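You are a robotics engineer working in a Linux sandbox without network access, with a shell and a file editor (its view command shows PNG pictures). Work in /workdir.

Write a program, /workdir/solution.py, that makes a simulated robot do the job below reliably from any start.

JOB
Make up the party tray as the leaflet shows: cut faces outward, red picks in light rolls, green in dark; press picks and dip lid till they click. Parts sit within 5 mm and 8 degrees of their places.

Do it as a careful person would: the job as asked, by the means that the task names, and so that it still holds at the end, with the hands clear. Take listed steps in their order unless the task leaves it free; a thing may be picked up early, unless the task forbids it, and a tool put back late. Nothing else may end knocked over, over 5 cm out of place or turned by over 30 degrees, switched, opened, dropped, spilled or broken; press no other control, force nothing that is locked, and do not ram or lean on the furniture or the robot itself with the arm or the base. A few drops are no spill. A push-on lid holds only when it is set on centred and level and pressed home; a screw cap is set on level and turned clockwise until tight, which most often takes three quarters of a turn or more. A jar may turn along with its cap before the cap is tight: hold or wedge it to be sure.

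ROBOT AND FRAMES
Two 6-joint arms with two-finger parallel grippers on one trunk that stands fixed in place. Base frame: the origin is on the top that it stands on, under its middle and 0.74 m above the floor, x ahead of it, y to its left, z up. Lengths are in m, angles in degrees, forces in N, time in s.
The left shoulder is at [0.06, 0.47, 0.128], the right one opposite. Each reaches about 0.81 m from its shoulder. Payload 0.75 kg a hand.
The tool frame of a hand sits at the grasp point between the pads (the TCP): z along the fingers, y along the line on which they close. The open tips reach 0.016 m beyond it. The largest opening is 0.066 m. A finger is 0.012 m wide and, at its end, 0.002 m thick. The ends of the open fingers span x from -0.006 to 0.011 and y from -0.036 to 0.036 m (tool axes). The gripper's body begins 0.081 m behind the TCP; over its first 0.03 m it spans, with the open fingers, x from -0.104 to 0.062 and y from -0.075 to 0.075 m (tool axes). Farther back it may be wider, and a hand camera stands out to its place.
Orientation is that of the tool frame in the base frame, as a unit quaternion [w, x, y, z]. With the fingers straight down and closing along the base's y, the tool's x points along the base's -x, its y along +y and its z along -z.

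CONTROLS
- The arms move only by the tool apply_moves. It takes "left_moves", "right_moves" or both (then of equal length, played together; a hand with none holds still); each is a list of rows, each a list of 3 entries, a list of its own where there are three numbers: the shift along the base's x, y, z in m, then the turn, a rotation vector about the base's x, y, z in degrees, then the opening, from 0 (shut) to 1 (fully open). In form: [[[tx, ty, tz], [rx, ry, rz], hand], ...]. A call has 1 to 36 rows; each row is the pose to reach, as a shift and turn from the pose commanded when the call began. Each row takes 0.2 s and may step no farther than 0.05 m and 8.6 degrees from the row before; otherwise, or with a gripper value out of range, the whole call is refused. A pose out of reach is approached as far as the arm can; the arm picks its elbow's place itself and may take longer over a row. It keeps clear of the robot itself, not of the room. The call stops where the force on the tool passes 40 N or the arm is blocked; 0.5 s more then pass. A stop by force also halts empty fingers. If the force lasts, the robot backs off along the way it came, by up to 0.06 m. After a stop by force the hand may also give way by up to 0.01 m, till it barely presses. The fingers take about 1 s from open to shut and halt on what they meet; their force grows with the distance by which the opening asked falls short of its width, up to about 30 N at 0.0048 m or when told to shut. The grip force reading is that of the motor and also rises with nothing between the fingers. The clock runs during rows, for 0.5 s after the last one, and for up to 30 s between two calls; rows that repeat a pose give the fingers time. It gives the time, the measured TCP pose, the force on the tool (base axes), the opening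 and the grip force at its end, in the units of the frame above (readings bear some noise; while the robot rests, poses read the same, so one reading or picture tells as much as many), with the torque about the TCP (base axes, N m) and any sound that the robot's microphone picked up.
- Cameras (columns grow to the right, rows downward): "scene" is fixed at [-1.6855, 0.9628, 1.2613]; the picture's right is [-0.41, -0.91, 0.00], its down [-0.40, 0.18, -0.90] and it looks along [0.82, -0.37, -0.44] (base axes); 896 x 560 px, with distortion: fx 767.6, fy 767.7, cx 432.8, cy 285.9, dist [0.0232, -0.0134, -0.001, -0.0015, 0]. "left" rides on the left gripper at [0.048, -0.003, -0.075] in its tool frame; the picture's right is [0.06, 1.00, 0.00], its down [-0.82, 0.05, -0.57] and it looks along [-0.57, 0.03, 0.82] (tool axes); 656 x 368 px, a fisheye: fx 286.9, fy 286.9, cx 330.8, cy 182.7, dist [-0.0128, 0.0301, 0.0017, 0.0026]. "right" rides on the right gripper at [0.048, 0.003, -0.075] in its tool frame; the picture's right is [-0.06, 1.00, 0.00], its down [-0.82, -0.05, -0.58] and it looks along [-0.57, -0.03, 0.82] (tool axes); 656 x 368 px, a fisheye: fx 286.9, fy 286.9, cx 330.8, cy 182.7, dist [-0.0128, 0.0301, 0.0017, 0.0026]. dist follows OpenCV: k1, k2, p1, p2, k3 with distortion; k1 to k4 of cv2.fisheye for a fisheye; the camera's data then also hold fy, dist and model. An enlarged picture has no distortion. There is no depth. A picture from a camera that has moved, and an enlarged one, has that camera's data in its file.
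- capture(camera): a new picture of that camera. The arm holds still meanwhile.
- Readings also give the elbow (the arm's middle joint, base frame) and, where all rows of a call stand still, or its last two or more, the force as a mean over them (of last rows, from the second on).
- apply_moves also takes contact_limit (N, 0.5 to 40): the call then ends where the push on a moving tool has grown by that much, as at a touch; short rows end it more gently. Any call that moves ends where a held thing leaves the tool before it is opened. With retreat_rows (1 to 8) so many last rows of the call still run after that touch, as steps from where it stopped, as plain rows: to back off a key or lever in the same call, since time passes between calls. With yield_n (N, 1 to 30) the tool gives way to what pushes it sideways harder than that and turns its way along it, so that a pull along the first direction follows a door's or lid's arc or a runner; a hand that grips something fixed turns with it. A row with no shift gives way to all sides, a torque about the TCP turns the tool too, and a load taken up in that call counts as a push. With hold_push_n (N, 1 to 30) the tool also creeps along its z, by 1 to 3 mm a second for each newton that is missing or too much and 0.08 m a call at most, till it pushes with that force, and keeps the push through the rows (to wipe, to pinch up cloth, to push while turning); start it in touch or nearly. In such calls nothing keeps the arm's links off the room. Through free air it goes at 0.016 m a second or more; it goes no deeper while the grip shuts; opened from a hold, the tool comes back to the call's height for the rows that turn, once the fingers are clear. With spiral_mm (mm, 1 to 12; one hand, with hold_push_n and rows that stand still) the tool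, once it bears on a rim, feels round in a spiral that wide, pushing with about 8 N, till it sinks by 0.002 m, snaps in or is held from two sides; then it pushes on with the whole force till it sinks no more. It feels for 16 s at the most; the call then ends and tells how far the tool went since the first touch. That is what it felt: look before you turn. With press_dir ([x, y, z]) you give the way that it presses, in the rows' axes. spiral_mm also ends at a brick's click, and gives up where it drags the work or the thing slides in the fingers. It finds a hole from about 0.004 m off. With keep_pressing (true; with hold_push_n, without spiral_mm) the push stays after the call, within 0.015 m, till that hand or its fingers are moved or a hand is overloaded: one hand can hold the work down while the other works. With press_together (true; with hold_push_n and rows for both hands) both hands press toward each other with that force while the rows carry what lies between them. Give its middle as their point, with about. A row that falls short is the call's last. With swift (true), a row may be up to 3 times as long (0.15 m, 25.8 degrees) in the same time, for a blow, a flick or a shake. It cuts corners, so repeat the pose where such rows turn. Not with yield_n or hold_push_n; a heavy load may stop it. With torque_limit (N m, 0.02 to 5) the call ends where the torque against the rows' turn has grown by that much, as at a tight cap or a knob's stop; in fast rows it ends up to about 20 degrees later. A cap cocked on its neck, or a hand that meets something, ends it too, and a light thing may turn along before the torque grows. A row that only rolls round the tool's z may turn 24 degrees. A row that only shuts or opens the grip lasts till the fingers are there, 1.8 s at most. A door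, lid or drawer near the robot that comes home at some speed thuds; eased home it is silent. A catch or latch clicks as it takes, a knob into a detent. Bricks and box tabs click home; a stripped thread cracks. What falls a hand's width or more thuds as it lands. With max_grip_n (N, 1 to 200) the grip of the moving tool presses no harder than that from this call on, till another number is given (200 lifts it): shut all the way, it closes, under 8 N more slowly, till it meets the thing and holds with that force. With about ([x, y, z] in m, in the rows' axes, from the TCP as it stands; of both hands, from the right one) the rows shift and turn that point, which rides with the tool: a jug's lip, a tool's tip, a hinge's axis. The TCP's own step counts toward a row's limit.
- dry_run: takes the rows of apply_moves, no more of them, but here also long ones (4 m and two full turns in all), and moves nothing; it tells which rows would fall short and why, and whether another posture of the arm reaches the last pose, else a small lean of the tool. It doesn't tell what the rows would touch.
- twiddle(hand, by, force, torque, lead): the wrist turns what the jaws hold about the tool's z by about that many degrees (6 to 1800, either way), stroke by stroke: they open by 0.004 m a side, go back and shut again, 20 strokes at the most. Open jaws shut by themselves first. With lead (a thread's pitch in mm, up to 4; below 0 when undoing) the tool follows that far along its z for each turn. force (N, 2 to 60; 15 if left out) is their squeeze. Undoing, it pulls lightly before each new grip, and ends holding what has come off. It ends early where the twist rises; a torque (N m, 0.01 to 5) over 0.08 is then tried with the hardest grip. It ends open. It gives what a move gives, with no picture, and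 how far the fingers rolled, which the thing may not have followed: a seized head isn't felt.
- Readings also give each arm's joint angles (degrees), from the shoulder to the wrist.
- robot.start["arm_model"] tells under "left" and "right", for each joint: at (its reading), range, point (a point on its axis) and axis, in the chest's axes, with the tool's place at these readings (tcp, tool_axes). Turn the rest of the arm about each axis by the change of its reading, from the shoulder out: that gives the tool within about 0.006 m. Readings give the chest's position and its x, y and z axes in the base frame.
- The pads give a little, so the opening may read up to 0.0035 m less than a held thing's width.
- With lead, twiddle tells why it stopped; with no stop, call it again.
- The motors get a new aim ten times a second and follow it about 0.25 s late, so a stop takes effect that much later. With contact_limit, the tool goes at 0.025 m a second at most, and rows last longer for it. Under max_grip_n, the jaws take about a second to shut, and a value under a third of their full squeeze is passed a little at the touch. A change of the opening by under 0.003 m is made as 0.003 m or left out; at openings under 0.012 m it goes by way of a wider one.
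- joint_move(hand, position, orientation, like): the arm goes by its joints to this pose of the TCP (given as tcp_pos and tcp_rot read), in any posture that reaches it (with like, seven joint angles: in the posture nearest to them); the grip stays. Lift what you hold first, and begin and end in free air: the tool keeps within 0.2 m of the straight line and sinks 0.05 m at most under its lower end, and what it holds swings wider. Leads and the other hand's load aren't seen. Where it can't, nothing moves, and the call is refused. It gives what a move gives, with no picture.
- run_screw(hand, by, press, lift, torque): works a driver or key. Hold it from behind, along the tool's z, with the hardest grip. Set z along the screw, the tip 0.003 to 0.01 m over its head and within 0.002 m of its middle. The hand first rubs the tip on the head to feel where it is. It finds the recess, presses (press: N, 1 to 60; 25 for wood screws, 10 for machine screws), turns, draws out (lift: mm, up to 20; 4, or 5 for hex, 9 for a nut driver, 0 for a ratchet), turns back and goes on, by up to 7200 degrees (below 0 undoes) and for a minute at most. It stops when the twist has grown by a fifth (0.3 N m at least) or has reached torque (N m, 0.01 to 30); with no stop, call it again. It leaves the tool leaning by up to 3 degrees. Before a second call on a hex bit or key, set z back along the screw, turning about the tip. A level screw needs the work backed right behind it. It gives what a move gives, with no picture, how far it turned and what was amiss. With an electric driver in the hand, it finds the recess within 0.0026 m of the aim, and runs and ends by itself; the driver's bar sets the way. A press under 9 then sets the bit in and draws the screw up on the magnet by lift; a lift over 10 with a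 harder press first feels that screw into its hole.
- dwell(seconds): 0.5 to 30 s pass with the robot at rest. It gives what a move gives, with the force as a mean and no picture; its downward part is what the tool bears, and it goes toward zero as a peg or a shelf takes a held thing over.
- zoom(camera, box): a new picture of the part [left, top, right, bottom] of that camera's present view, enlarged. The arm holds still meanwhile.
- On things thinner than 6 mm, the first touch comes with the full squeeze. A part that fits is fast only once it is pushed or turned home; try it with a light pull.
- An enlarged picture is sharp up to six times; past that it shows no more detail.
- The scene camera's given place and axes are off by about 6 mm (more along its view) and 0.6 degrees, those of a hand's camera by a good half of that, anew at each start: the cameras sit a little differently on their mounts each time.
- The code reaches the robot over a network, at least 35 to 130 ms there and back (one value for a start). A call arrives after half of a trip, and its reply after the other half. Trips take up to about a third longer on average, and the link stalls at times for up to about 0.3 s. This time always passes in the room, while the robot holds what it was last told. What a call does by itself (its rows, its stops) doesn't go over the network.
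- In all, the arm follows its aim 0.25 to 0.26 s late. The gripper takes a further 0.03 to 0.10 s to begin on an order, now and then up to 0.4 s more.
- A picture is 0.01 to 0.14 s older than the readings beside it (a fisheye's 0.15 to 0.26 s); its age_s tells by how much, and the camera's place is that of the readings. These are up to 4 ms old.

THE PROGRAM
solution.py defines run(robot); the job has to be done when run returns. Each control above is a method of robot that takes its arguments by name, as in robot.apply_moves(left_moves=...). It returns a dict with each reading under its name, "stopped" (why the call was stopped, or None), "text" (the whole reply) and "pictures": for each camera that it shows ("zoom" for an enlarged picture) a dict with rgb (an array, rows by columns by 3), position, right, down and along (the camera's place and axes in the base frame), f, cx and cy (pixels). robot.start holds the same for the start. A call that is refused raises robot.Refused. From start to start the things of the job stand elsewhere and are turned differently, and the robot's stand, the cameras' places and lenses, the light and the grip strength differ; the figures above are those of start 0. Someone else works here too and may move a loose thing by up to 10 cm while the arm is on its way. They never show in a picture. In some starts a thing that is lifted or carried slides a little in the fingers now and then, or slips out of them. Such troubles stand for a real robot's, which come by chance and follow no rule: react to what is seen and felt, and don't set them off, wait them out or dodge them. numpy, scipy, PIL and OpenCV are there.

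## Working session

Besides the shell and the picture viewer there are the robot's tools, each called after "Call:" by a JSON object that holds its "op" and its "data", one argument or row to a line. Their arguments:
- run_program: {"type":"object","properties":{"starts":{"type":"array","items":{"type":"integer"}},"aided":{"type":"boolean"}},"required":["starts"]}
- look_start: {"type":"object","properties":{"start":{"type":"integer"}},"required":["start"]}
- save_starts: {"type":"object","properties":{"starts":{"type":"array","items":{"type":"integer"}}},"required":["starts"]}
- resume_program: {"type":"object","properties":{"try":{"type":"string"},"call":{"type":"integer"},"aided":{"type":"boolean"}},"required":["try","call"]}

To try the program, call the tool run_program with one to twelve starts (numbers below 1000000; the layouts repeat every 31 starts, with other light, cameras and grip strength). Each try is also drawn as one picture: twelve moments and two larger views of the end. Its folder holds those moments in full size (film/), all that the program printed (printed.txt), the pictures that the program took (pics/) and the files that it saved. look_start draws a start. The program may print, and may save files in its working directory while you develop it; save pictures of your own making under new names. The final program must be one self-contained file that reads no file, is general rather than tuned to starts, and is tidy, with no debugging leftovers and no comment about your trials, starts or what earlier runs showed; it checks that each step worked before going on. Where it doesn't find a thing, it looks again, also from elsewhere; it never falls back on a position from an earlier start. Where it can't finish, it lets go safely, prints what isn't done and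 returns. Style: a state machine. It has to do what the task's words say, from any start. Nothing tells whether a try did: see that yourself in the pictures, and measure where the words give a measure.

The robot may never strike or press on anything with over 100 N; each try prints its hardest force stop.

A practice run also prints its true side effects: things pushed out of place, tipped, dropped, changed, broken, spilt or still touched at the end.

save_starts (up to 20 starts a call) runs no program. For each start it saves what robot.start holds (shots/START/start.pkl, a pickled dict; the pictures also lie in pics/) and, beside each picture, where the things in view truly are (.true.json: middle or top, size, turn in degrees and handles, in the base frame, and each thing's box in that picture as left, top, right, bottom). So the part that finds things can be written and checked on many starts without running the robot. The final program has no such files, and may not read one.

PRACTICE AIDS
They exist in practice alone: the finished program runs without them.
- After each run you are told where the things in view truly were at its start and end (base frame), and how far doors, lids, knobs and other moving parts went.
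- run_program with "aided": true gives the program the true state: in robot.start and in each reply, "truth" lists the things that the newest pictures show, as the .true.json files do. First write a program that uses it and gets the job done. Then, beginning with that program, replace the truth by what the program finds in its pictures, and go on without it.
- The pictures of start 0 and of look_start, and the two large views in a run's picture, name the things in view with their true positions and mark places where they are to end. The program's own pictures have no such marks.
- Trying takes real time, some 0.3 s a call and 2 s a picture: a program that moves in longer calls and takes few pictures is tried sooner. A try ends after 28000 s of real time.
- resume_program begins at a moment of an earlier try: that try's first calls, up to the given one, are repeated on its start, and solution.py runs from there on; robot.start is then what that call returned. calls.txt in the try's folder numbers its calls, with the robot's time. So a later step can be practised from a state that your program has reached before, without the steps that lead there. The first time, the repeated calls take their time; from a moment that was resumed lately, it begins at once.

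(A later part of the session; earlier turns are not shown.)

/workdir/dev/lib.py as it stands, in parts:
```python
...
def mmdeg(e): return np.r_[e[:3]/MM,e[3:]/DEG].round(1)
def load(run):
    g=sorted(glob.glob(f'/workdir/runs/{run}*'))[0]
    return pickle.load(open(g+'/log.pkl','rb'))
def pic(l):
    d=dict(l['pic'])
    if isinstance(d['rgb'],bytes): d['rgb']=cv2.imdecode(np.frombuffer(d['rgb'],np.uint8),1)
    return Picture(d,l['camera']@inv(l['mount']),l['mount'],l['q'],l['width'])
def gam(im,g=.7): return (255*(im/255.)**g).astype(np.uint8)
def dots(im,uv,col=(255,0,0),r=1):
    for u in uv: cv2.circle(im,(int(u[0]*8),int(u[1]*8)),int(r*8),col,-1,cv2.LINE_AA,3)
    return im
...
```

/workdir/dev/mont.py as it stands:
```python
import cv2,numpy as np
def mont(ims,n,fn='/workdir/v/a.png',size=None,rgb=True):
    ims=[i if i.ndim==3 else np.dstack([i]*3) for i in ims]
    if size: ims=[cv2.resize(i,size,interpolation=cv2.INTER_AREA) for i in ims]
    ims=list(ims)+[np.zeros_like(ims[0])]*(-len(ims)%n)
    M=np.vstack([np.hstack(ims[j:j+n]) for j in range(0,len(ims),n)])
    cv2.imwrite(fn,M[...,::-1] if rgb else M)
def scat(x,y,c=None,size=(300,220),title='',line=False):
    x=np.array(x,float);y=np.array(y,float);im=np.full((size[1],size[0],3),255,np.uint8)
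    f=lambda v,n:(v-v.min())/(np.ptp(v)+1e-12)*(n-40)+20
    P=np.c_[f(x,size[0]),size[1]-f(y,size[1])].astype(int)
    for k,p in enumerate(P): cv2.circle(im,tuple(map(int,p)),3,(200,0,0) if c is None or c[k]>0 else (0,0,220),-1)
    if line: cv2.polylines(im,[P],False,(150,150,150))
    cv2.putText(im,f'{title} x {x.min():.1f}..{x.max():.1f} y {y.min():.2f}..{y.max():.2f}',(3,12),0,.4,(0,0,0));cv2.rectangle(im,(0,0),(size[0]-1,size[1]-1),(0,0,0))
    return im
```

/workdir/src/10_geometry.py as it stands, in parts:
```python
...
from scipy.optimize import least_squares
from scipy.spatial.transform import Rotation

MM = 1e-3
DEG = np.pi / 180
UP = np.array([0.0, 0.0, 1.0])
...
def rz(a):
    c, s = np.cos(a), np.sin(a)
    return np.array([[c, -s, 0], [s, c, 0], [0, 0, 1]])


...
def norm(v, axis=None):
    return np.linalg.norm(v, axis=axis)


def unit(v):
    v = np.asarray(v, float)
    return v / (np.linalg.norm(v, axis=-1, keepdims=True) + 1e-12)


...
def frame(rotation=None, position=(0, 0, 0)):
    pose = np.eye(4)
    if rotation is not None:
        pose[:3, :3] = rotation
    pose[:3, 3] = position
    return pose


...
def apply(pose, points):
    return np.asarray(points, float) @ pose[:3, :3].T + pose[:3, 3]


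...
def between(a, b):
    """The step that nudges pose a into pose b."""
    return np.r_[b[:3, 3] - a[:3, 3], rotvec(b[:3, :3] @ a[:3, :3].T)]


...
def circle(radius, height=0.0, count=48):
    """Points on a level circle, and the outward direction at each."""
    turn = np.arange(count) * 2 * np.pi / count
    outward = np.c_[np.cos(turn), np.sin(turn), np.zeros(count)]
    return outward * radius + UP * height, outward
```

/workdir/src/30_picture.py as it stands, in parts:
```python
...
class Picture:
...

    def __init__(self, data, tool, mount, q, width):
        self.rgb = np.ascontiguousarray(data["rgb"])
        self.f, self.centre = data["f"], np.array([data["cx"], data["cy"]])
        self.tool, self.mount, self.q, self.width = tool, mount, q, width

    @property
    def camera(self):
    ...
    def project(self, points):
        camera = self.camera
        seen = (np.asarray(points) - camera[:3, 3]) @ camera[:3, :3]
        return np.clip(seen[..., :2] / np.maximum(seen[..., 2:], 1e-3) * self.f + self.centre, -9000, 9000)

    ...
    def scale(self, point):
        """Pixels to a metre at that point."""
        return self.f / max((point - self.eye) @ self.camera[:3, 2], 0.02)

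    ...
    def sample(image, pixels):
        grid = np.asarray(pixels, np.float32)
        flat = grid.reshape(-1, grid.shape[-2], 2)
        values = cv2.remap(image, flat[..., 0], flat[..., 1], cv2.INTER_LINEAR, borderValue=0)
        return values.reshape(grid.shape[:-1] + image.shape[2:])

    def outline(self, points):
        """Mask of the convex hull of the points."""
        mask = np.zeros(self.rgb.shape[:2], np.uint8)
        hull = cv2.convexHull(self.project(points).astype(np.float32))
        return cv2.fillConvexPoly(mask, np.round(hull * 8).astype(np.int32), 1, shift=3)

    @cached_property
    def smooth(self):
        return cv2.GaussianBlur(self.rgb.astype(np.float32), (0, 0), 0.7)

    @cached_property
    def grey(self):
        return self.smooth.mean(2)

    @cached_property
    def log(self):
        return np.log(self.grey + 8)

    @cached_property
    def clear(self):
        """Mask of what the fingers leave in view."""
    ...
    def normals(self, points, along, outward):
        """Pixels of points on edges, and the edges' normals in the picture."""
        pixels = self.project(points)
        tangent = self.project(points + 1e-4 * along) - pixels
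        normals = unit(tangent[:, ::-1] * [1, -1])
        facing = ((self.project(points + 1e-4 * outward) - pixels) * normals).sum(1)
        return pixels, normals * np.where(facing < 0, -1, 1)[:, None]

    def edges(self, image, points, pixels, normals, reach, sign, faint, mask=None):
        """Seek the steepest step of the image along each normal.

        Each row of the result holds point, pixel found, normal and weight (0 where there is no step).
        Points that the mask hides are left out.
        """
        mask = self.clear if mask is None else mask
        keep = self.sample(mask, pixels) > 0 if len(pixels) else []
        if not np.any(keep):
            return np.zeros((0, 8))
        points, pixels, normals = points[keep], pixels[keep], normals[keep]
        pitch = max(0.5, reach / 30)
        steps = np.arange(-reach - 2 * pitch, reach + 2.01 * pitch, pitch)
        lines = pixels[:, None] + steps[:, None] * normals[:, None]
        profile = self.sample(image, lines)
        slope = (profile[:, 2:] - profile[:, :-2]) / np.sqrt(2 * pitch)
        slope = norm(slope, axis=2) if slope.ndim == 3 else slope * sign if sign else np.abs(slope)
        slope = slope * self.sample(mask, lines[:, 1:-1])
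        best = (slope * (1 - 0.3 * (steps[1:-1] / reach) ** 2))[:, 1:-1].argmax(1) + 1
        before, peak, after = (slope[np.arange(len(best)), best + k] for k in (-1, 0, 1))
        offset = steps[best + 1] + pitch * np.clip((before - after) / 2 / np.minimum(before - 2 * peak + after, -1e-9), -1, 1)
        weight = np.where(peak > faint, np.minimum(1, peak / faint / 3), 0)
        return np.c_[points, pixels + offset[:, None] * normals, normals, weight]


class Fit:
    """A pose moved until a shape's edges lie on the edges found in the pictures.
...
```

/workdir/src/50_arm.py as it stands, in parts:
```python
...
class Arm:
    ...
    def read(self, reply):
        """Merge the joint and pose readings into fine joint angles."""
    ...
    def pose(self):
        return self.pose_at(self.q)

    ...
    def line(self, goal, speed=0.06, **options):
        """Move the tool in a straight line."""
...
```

View /workdir/v/a.png

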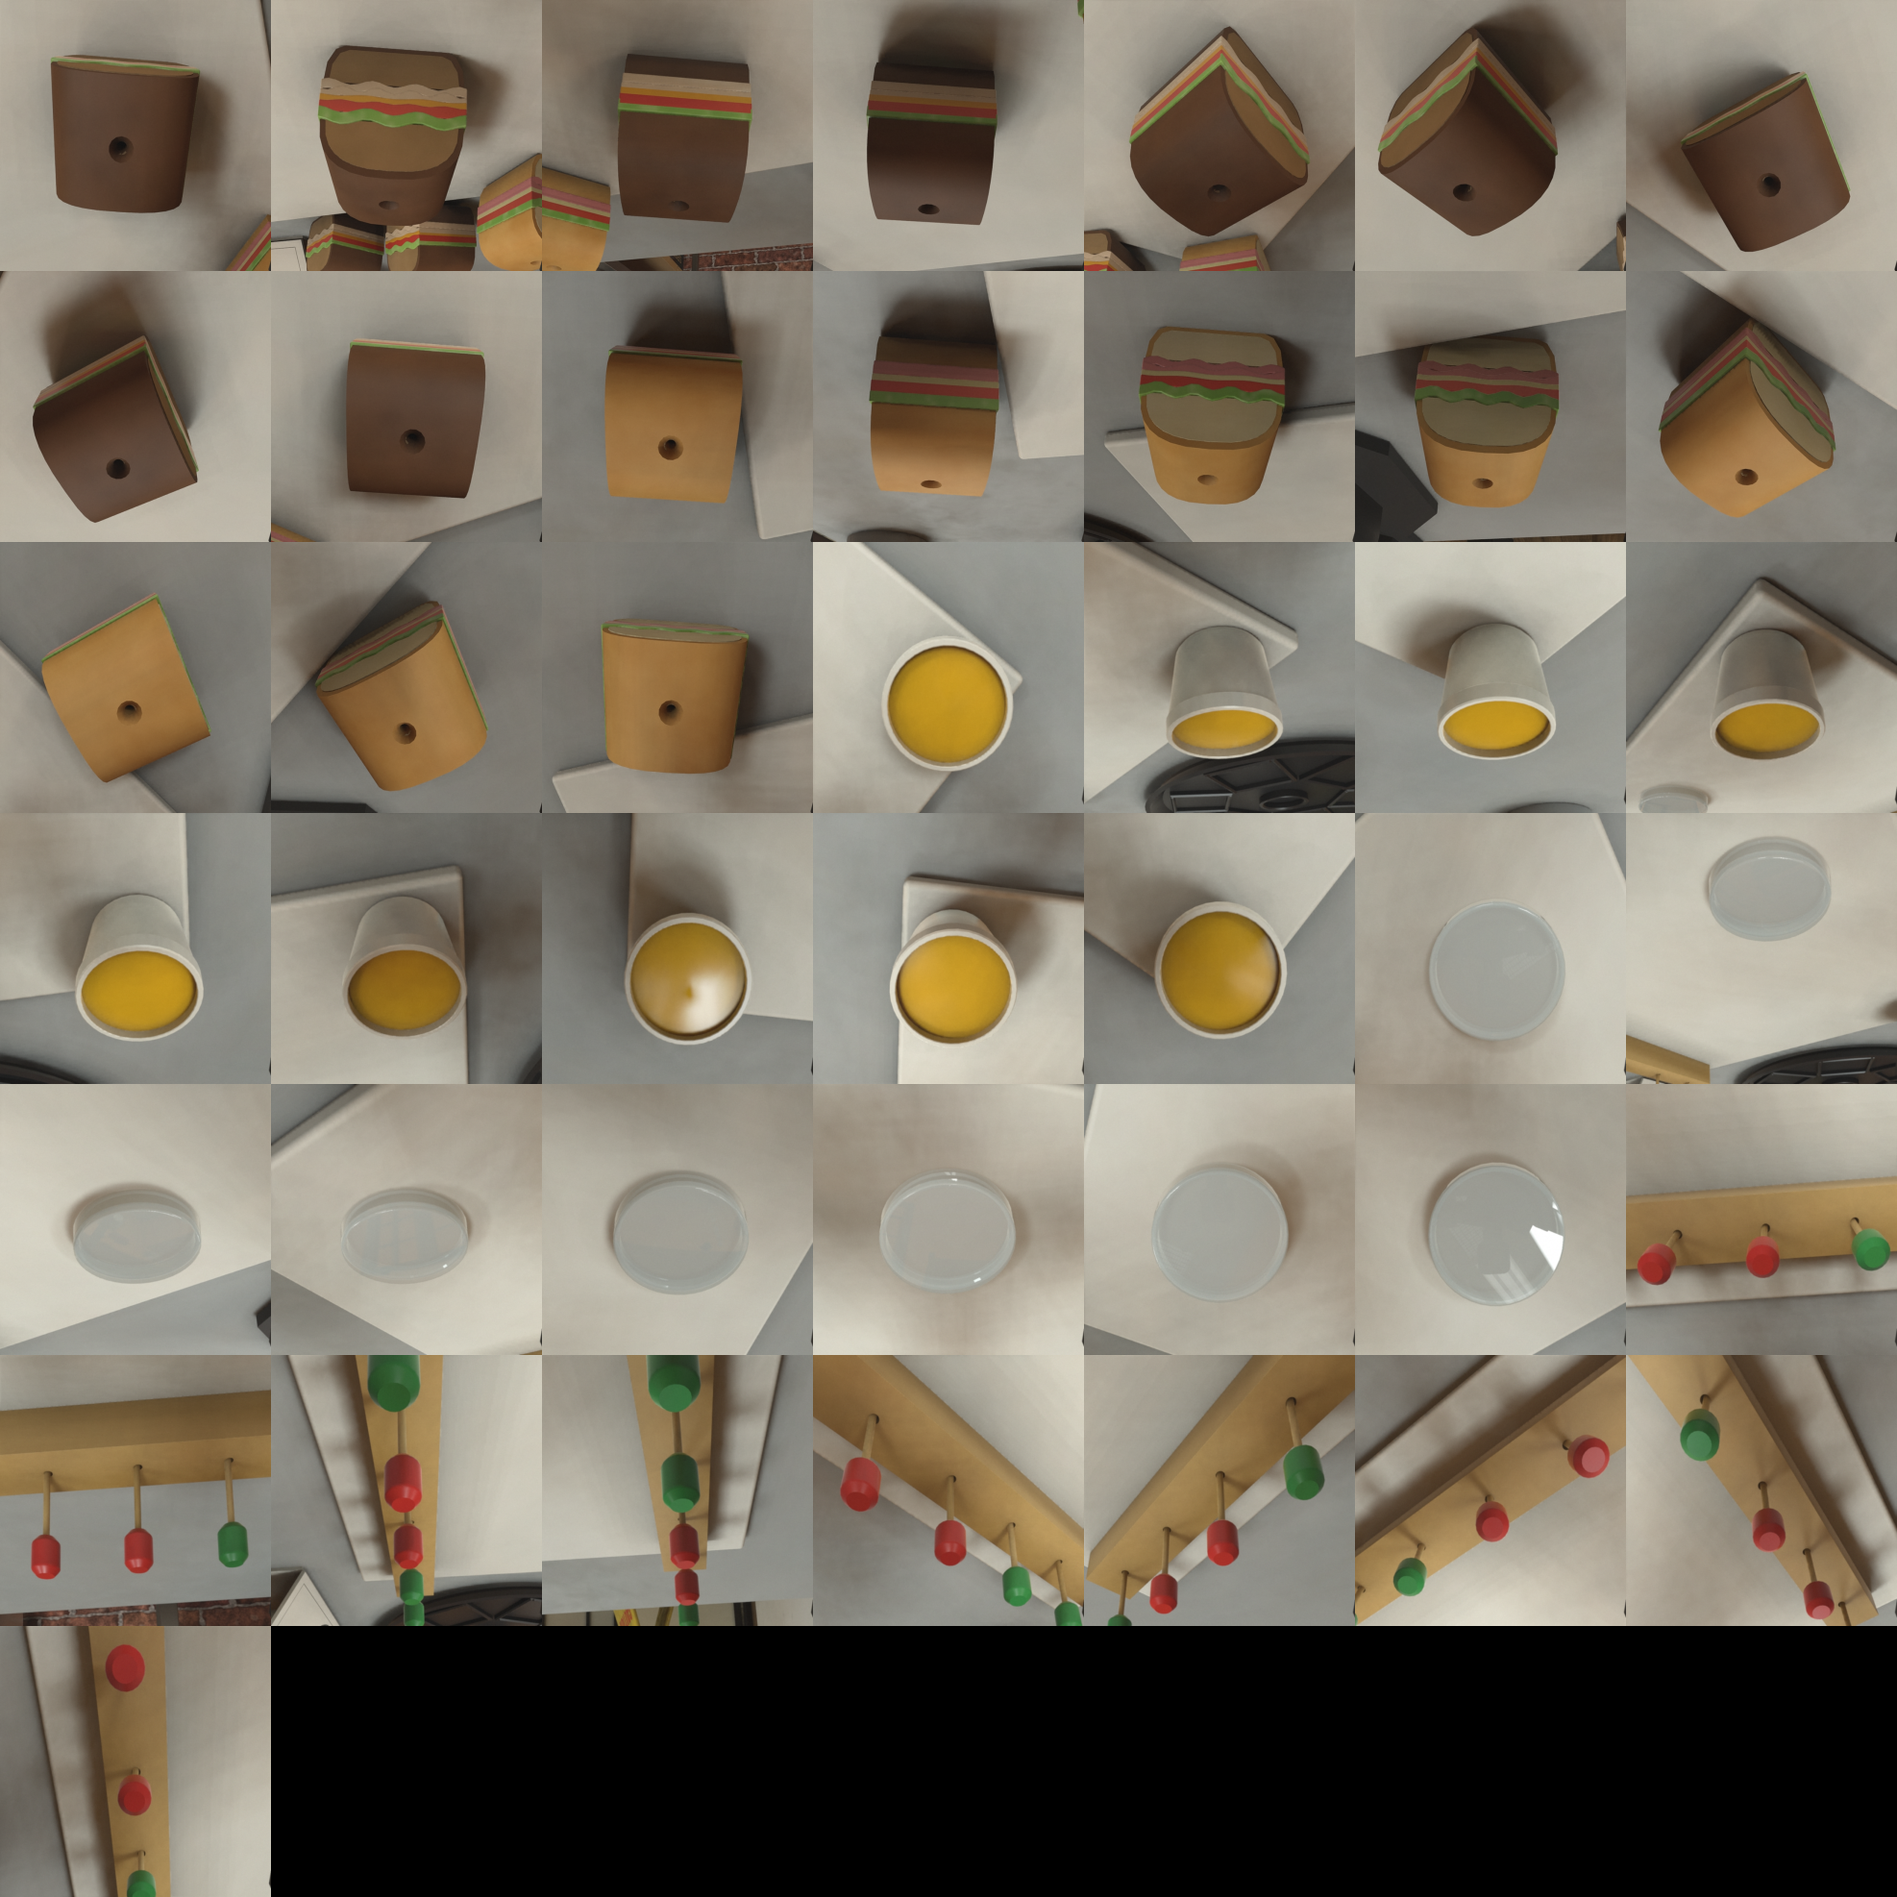

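```bash
cd /workdir/dev; cat > t1.py <<'E'
exec(open('/workdir/dev/lib.py').read())
LOG,st=load('014');G=lambda t:[l for l in LOG if l['tag']==t]
def plane(p,O,ax,z0,z1,half=.036,res=.00011):
    xs=np.arange(-half,half,res);zs=np.arange(z1,z0,-res);X,Z=np.meshgrid(xs,zs)
    im=gam(p.sample(p.rgb,p.project(O+X[...,None]*ax+Z[...,None]*UP)),.8);o=im.copy()
    for x in np.arange(-.035,.036,.005): cv2.line(o,(int((x+half)/res),0),(int((x+half)/res),2000),(255,0,0) if abs(x)<1e-6 else (0,120,255),1)
    for z in np.arange(0,.09,.005): cv2.line(o,(0,int((z1-z)/res)),(2000,int((z1-z)/res)),(255,0,0) if abs(z%.02)<1e-6 else (0,120,255),1)
    return cv2.addWeighted(im,.6,o,.4,0)
ims=[]
for tag,k,zb in(('turkey',1,.01),('ham',2,0),('turkey',2,.01)):
    l=G(tag)[k];p=pic(l);R=rz(l['yaw']*DEG);c=l['c']*[1,1,0]+UP*zb
    a,b,h=(0,1,.025) if len(ims)<2 else (1,0,.028)
    n=R[:,b]*np.sign((p.eye-c)@R[:,b]);ims.append(plane(p,c+n*h,R[:,a],-.005,.065))
for tag,k,zb in(('cup',1,.01),('lid',2,.01),('pick',1,.02)):
    l=G(tag)[k];p=pic(l);c=l['c']*[1,1,0]+UP*zb;n=unit((p.eye-c)*[1,1,0]);ims.append(plane(p,c,np.cross(UP,n),-.005,.065))
mont(ims,3)
E
python3 t1.py
```

```text
(no output)
```

View /workdir/v/a.png

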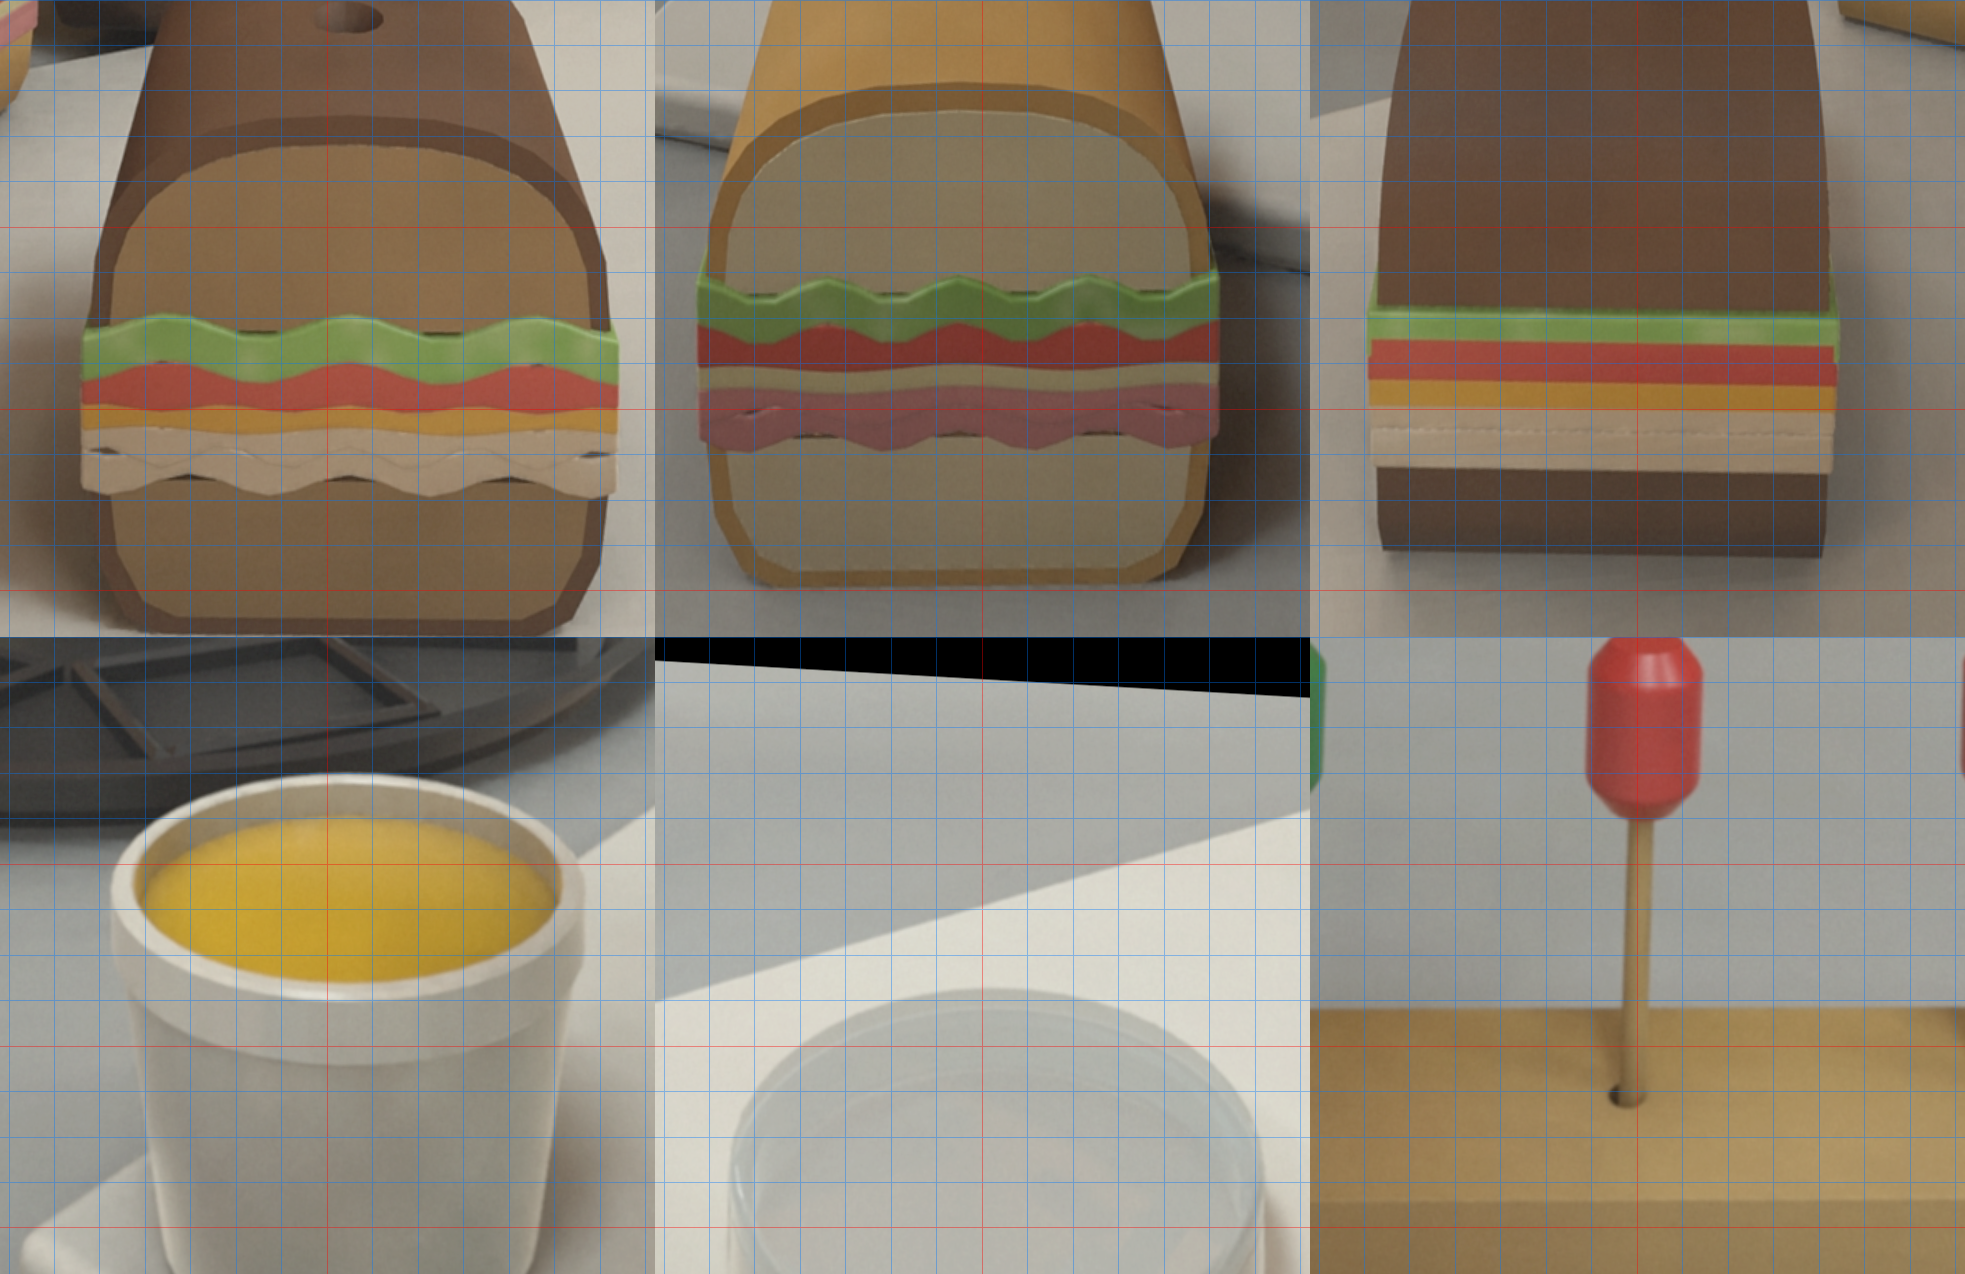

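```bash
cd /workdir; python3 - <<'E'
s=open('src/10_geometry.py').read()
s=s.replace("from scipy.spatial.transform import Rotation","from scipy.spatial import ConvexHull\nfrom scipy.spatial.transform import Rotation")
open('src/10_geometry.py','w').write(s)
s=open('src/30_picture.py').read()
s=s.replace('''    @cached_property
    def clear(self):''','''    @cached_property
    def colour(self):
        """Logarithms of red, green and blue, with the camera's colour cast taken out."""
        return np.log(self.smooth * self.balance + 8)

    @cached_property
    def clear(self):''')
s=s.replace('''    def __init__(self, data, tool, mount, q, width):
''','''    def __init__(self, data, tool, mount, q, width, balance=np.ones(3, np.float32)):
''')
s=s.replace("self.tool, self.mount, self.q, self.width = tool, mount, q, width\n","self.tool, self.mount, self.q, self.width = tool, mount, q, width\n        self.balance = balance\n")
s=s.replace('''    def edges(self, image,''','''    def contour(self, pieces, count):
        """Points, pixels and normals along the outer contour of convex pieces."""
        rings = [piece[cv2.convexHull(self.project(piece).astype(np.float32), returnPoints=False)[:, 0]] for piece in pieces]
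        corners = [self.project(ring) for ring in rings]
        sides = [np.roll(ring, -1, 0) - ring for ring in corners]
        outwards = [unit(side[:, ::-1] * [1, -1]) for side in sides]
        pitch = max(norm(side, axis=1).sum() for side in sides) / count + 1e-6
        rows = []
        for k, ring in enumerate(rings):
            length = np.r_[0, np.cumsum(norm(sides[k], axis=1))]
            at = np.interp(np.arange(pitch / 2, length[-1], pitch), length, np.arange(len(length)))
            index = at.astype(int)
            points = ring[index] + (np.roll(ring, -1, 0) - ring)[index] * (at - index)[:, None]
            pixels = self.project(points)
            outer = np.ones(len(at), bool)
            for other in set(range(len(rings))) - {k}:
                outer &= ((pixels[:, None] - corners[other]) * outwards[other]).sum(2).max(1) > 0
            rows.append(np.c_[points, pixels, outwards[k][index]][outer])
        return np.hsplit(np.vstack(rows), [3, 5])

    def edges(self, image,''')
open('src/30_picture.py','w').write(s)
E
cat > src/45_parts.py <<'E'
# ------------------------------------------------------------------- parts

def turned(*profile):
    """Corners of a round, convex piece from (radius, height) pairs in mm."""
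    return np.vstack([circle(radius * MM, height * MM, 32)[0] for radius, height in profile])


def extruded(profile, half_length):
    """Corners of a piece from one half of its section, (x, z) in mm, drawn out along y."""
    return np.array([(sx * x, sy * half_length, z) for x, z in profile for sx in (-1, 1) for sy in (-1, 1)]) * MM


class Part:
    """A loose thing; its pose has the origin in the middle of its underside, with z up."""

    PIECES = ()

    def __init__(self, name):
        self.name = name
        self.pose = None
        self.corners = np.vstack(self.PIECES)
        self.middle = (self.corners.min(0) + self.corners.max(0)) / 2

    @property
    def centre(self):
        return apply(self.pose, self.middle)

    def contour(self, pose, picture, count=70):
        return picture.contour([apply(pose, piece) for piece in self.PIECES], count)

    @staticmethod
    def ring(pose, picture, radius, height, count):
        points, outward = circle(radius, height, count)
        points, outward = apply(pose, points), outward @ pose[:3, :3].T
        return points, *picture.normals(points, np.cross(pose[:3, 2], outward), outward)

    @staticmethod
    def faces(pose, picture, point, normal):
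        """How squarely a face is turned to the camera: 1 head on, 0 edge on."""
        return unit(picture.eye - apply(pose, point)) @ pose[:3, :3] @ normal


class Roll(Part):
    """A sandwich portion: crust along x, cut faces along y, a hole in its top."""

    HEIGHT = 0.056
    DOME = ((28, 33.5), (27.3, 40), (25.2, 45.3), (21.7, 49.9), (16.3, 53.4), (8.5, 55.5), (0, 56))
    CRUMB = ((25.6, 36), (25, 39.5), (23.1, 44.1), (19.9, 48), (15, 50.9), (7.8, 52.6), (0, 53))
    PIECES = (extruded(((20, 0), (24, 2.2), (27, 8), (28, 17)) + DOME, 25), extruded(((28.7, 16), (28.7, 33.5)), 25.6))

    def match(self, pose, picture, reach, mask):
        rows = [picture.edges(picture.colour, *self.contour(pose, picture), reach, 0, 0.05, mask)]
        near = min(reach, 3 * MM * picture.scale(pose[:3, 3]))
        if self.faces(pose, picture, UP * self.HEIGHT, UP) > 0.5:
            rows.append(picture.edges(picture.log, *self.ring(pose, picture, 0.0043, 0.0559, 12), near, 1, 0.015, mask))
        for side in (-1, 1):
            if self.faces(pose, picture, [0, side * 0.025, 0.045], [0, side, 0]) > 0.2:
                arc = extruded(self.CRUMB, 25)[1::2] * [1, side, 1]
                arc = np.vstack([arc[::2], arc[-3::-2]])
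                points = apply(pose, (arc[1:] + arc[:-1]) / 2)
                along = unit(np.diff(arc, axis=0)) @ pose[:3, :3].T
                seen = picture.normals(points, along, unit(points - apply(pose, [0, side * 0.025, 0.033])))
                rows.append(picture.edges(picture.log, points, *seen, near, -1, 0.02, mask))
            if self.faces(pose, picture, [side * 0.028, 0, 0.034], [side, 0, 0.1]) > 0.1:
                points = apply(pose, [(side * 0.0282, y, 0.0335) for y in np.linspace(-0.022, 0.022, 10)])
                seen = picture.normals(points, pose[:3, 1], pose[:3, 2])
                rows.append(picture.edges(picture.green, points, *seen, near, -1, 0.04, mask))
        return np.vstack(rows)


class Cup(Part):
    HEIGHT = 0.040
    PIECES = (turned((19.8, 0), (24.8, 32)), turned((26, 32.3), (26, 39.5), (25.5, 40)))

    def match(self, pose, picture, reach, mask):
        rows = [picture.edges(picture.colour, *self.contour(pose, picture, 50), reach, 0, 0.03, mask)]
        if self.faces(pose, picture, UP * self.HEIGHT, UP) > 0.2:
            blue = picture.smooth[..., 2].copy()
            rows.append(picture.edges(blue, *self.ring(pose, picture, 0.0235, self.HEIGHT, 50), reach, 1, 6, mask))
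        return np.vstack(rows)


class Lid(Part):
    HEIGHT = 0.010
    PIECES = (turned((29, 0), (29, 9), (28.2, 10)),)

    def match(self, pose, picture, reach, mask):
        return picture.edges(picture.colour, *self.contour(pose, picture, 80), reach, 0, 0.012, mask)


class Pick(Part):
    HEIGHT, BEAD = 0.072, 0.062
    PIECES = (turned((3, 52), (6.2, 56), (6.2, 69), (4, 72)), turned((0.5, 0), (1.4, 5), (1.4, 52)))

    def match(self, pose, picture, reach, mask):
        return picture.edges(picture.colour, *self.contour(pose, picture, 50), reach, 0, 0.04, mask)


E
python3 - <<'E'
s=open('/workdir/src/30_picture.py').read()
s=s.replace('''    @cached_property
    def clear(self):''','''    @cached_property
    def green(self):
        return self.colour[..., 1] - self.colour[..., 0]

    @cached_property
    def clear(self):''')
open('/workdir/src/30_picture.py','w').write(s)
E
cd dev; cat > t1.py <<'E'
exec(open('/workdir/dev/lib.py').read())
LOG,st=load('014');G=lambda t:[l for l in LOG if l['tag']==t]
ims=[]
for tag,part in(('turkey',Roll('')),('ham',Roll('')),('cup',Cup('')),('lid',Lid('')),('pick',Pick(''))):
    L=G(tag);ps=[pic(l) for l in L];g=frame(rz(L[0]['yaw']*DEG),L[0]['c']-part.middle-[0,0,.01*(tag=='pick')])
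    m=lambda pose,p,r:part.match(pose,p,r,p.clear)
    f=Fit(m,g,ps,(15,10,6,4,3,2),[.01]*3+[.2]*3,1.5);print(tag,f.count,round(f.share,2),mmdeg(between(g,f.pose)))
    E=[]
    for k,p in enumerate(ps):
        h=Fit(m,f.pose,[p],(4,3,2,1.5),[.005]*3+[.1]*3,.8);e=between(f.pose,h.pose);c=apply(h.pose,part.middle)-apply(f.pose,part.middle)
        v=unit(f.pose[:3,3]-p.eye);E.append([h.share,c@v*1e3,norm(c-(c@v)*v)*1e3,norm(e[3:5])/DEG])
        if k in(0,1,3,4):
            r=m(h.pose,p,4);im=gam(p.rgb);dots(im,p.project(r[:,:3]),(255,0,0),2);dots(im,r[r[:,7]>0,3:5],(0,0,255),1.3);ims.append(im[100:600,78:578])
    print(np.array(E).T.round(1))
mont(ims,5,size=(395,395))
E
python3 t1.py
```

```text
turkey 531 0.66 [-4.6 -0.7  0.1 -0.3  0.1 -0.5]
[[ 0.9  0.7  0.7  0.6  0.7  0.8  0.8  0.9  0.7]
 [ 2.3  0.7 -0.1 -0.2  1.2  1.5  3.2 -0.1 -0.1]
 [ 0.5  1.2  0.3  0.1  0.8  0.7  0.5  0.4  0.1]
 [ 0.7  0.6  1.1  0.7  2.8  2.3  0.7  1.3  0.7]]
ham 413 0.57 [-1.9 -0.7  0.6  1.2  0.  -0.7]
[[ 0.7  0.7  0.8  0.7  0.6  0.7  0.7  0.9]
 [ 0.3 -0.4  1.4  0.8  1.7  1.7  1.6  1.4]
 [ 0.6  0.4  1.4  0.7  0.7  1.   0.4  0.5]
 [ 1.1  1.1  1.2  1.6  0.6  3.7  1.8  2. ]]
cup 696 0.75 [ 0.6 -0.5 -0.5  0.2 -0.2 -1.1]
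[[ 0.9  0.7  0.7  0.6  0.9  0.8  0.8  0.8  1. ]
 [ 0.5  0.9 -0.2  1.6  0.4  0.8  0.4 -0.   0.4]
 [ 0.2  1.5  1.5  0.6  0.3  0.2  0.2  0.1  0.2]
 [ 0.1  0.6  0.9  0.3  0.3  0.2  0.9  0.2  0.7]]
lid 392 0.61 [ 1.1 -0.2  1.3  1.7 -0.9  2.1]
[[ 0.9  1.   0.9  1.   0.8  0.6  0.7  0.8]
 [ 1.7  0.6 -0.1  1.8  0.5  4.2  1.7  1.3]
 [ 0.6  2.1  1.2  1.   1.2  0.8  0.7  0.3]
 [ 1.7  1.8  2.2  1.9  1.6  3.1  3.   1.5]]
pick 373 0.56 [ 1.3  1.9 12.2  1.5  0.5 -4. ]
[[ 0.8  0.6  0.5  0.5  0.6  0.6  0.9  0.8  0.8]
 [-1.4 -0.3  0.2  0.9 -0.9 -0.4 -1.9 -0.2 -1.4]
 [ 0.4  0.9  2.   0.3  1.2  0.8  0.6  0.8  0.3]
 [ 0.3  0.9  1.4  0.1  2.3  2.6  1.2  2.2  0.5]]
```

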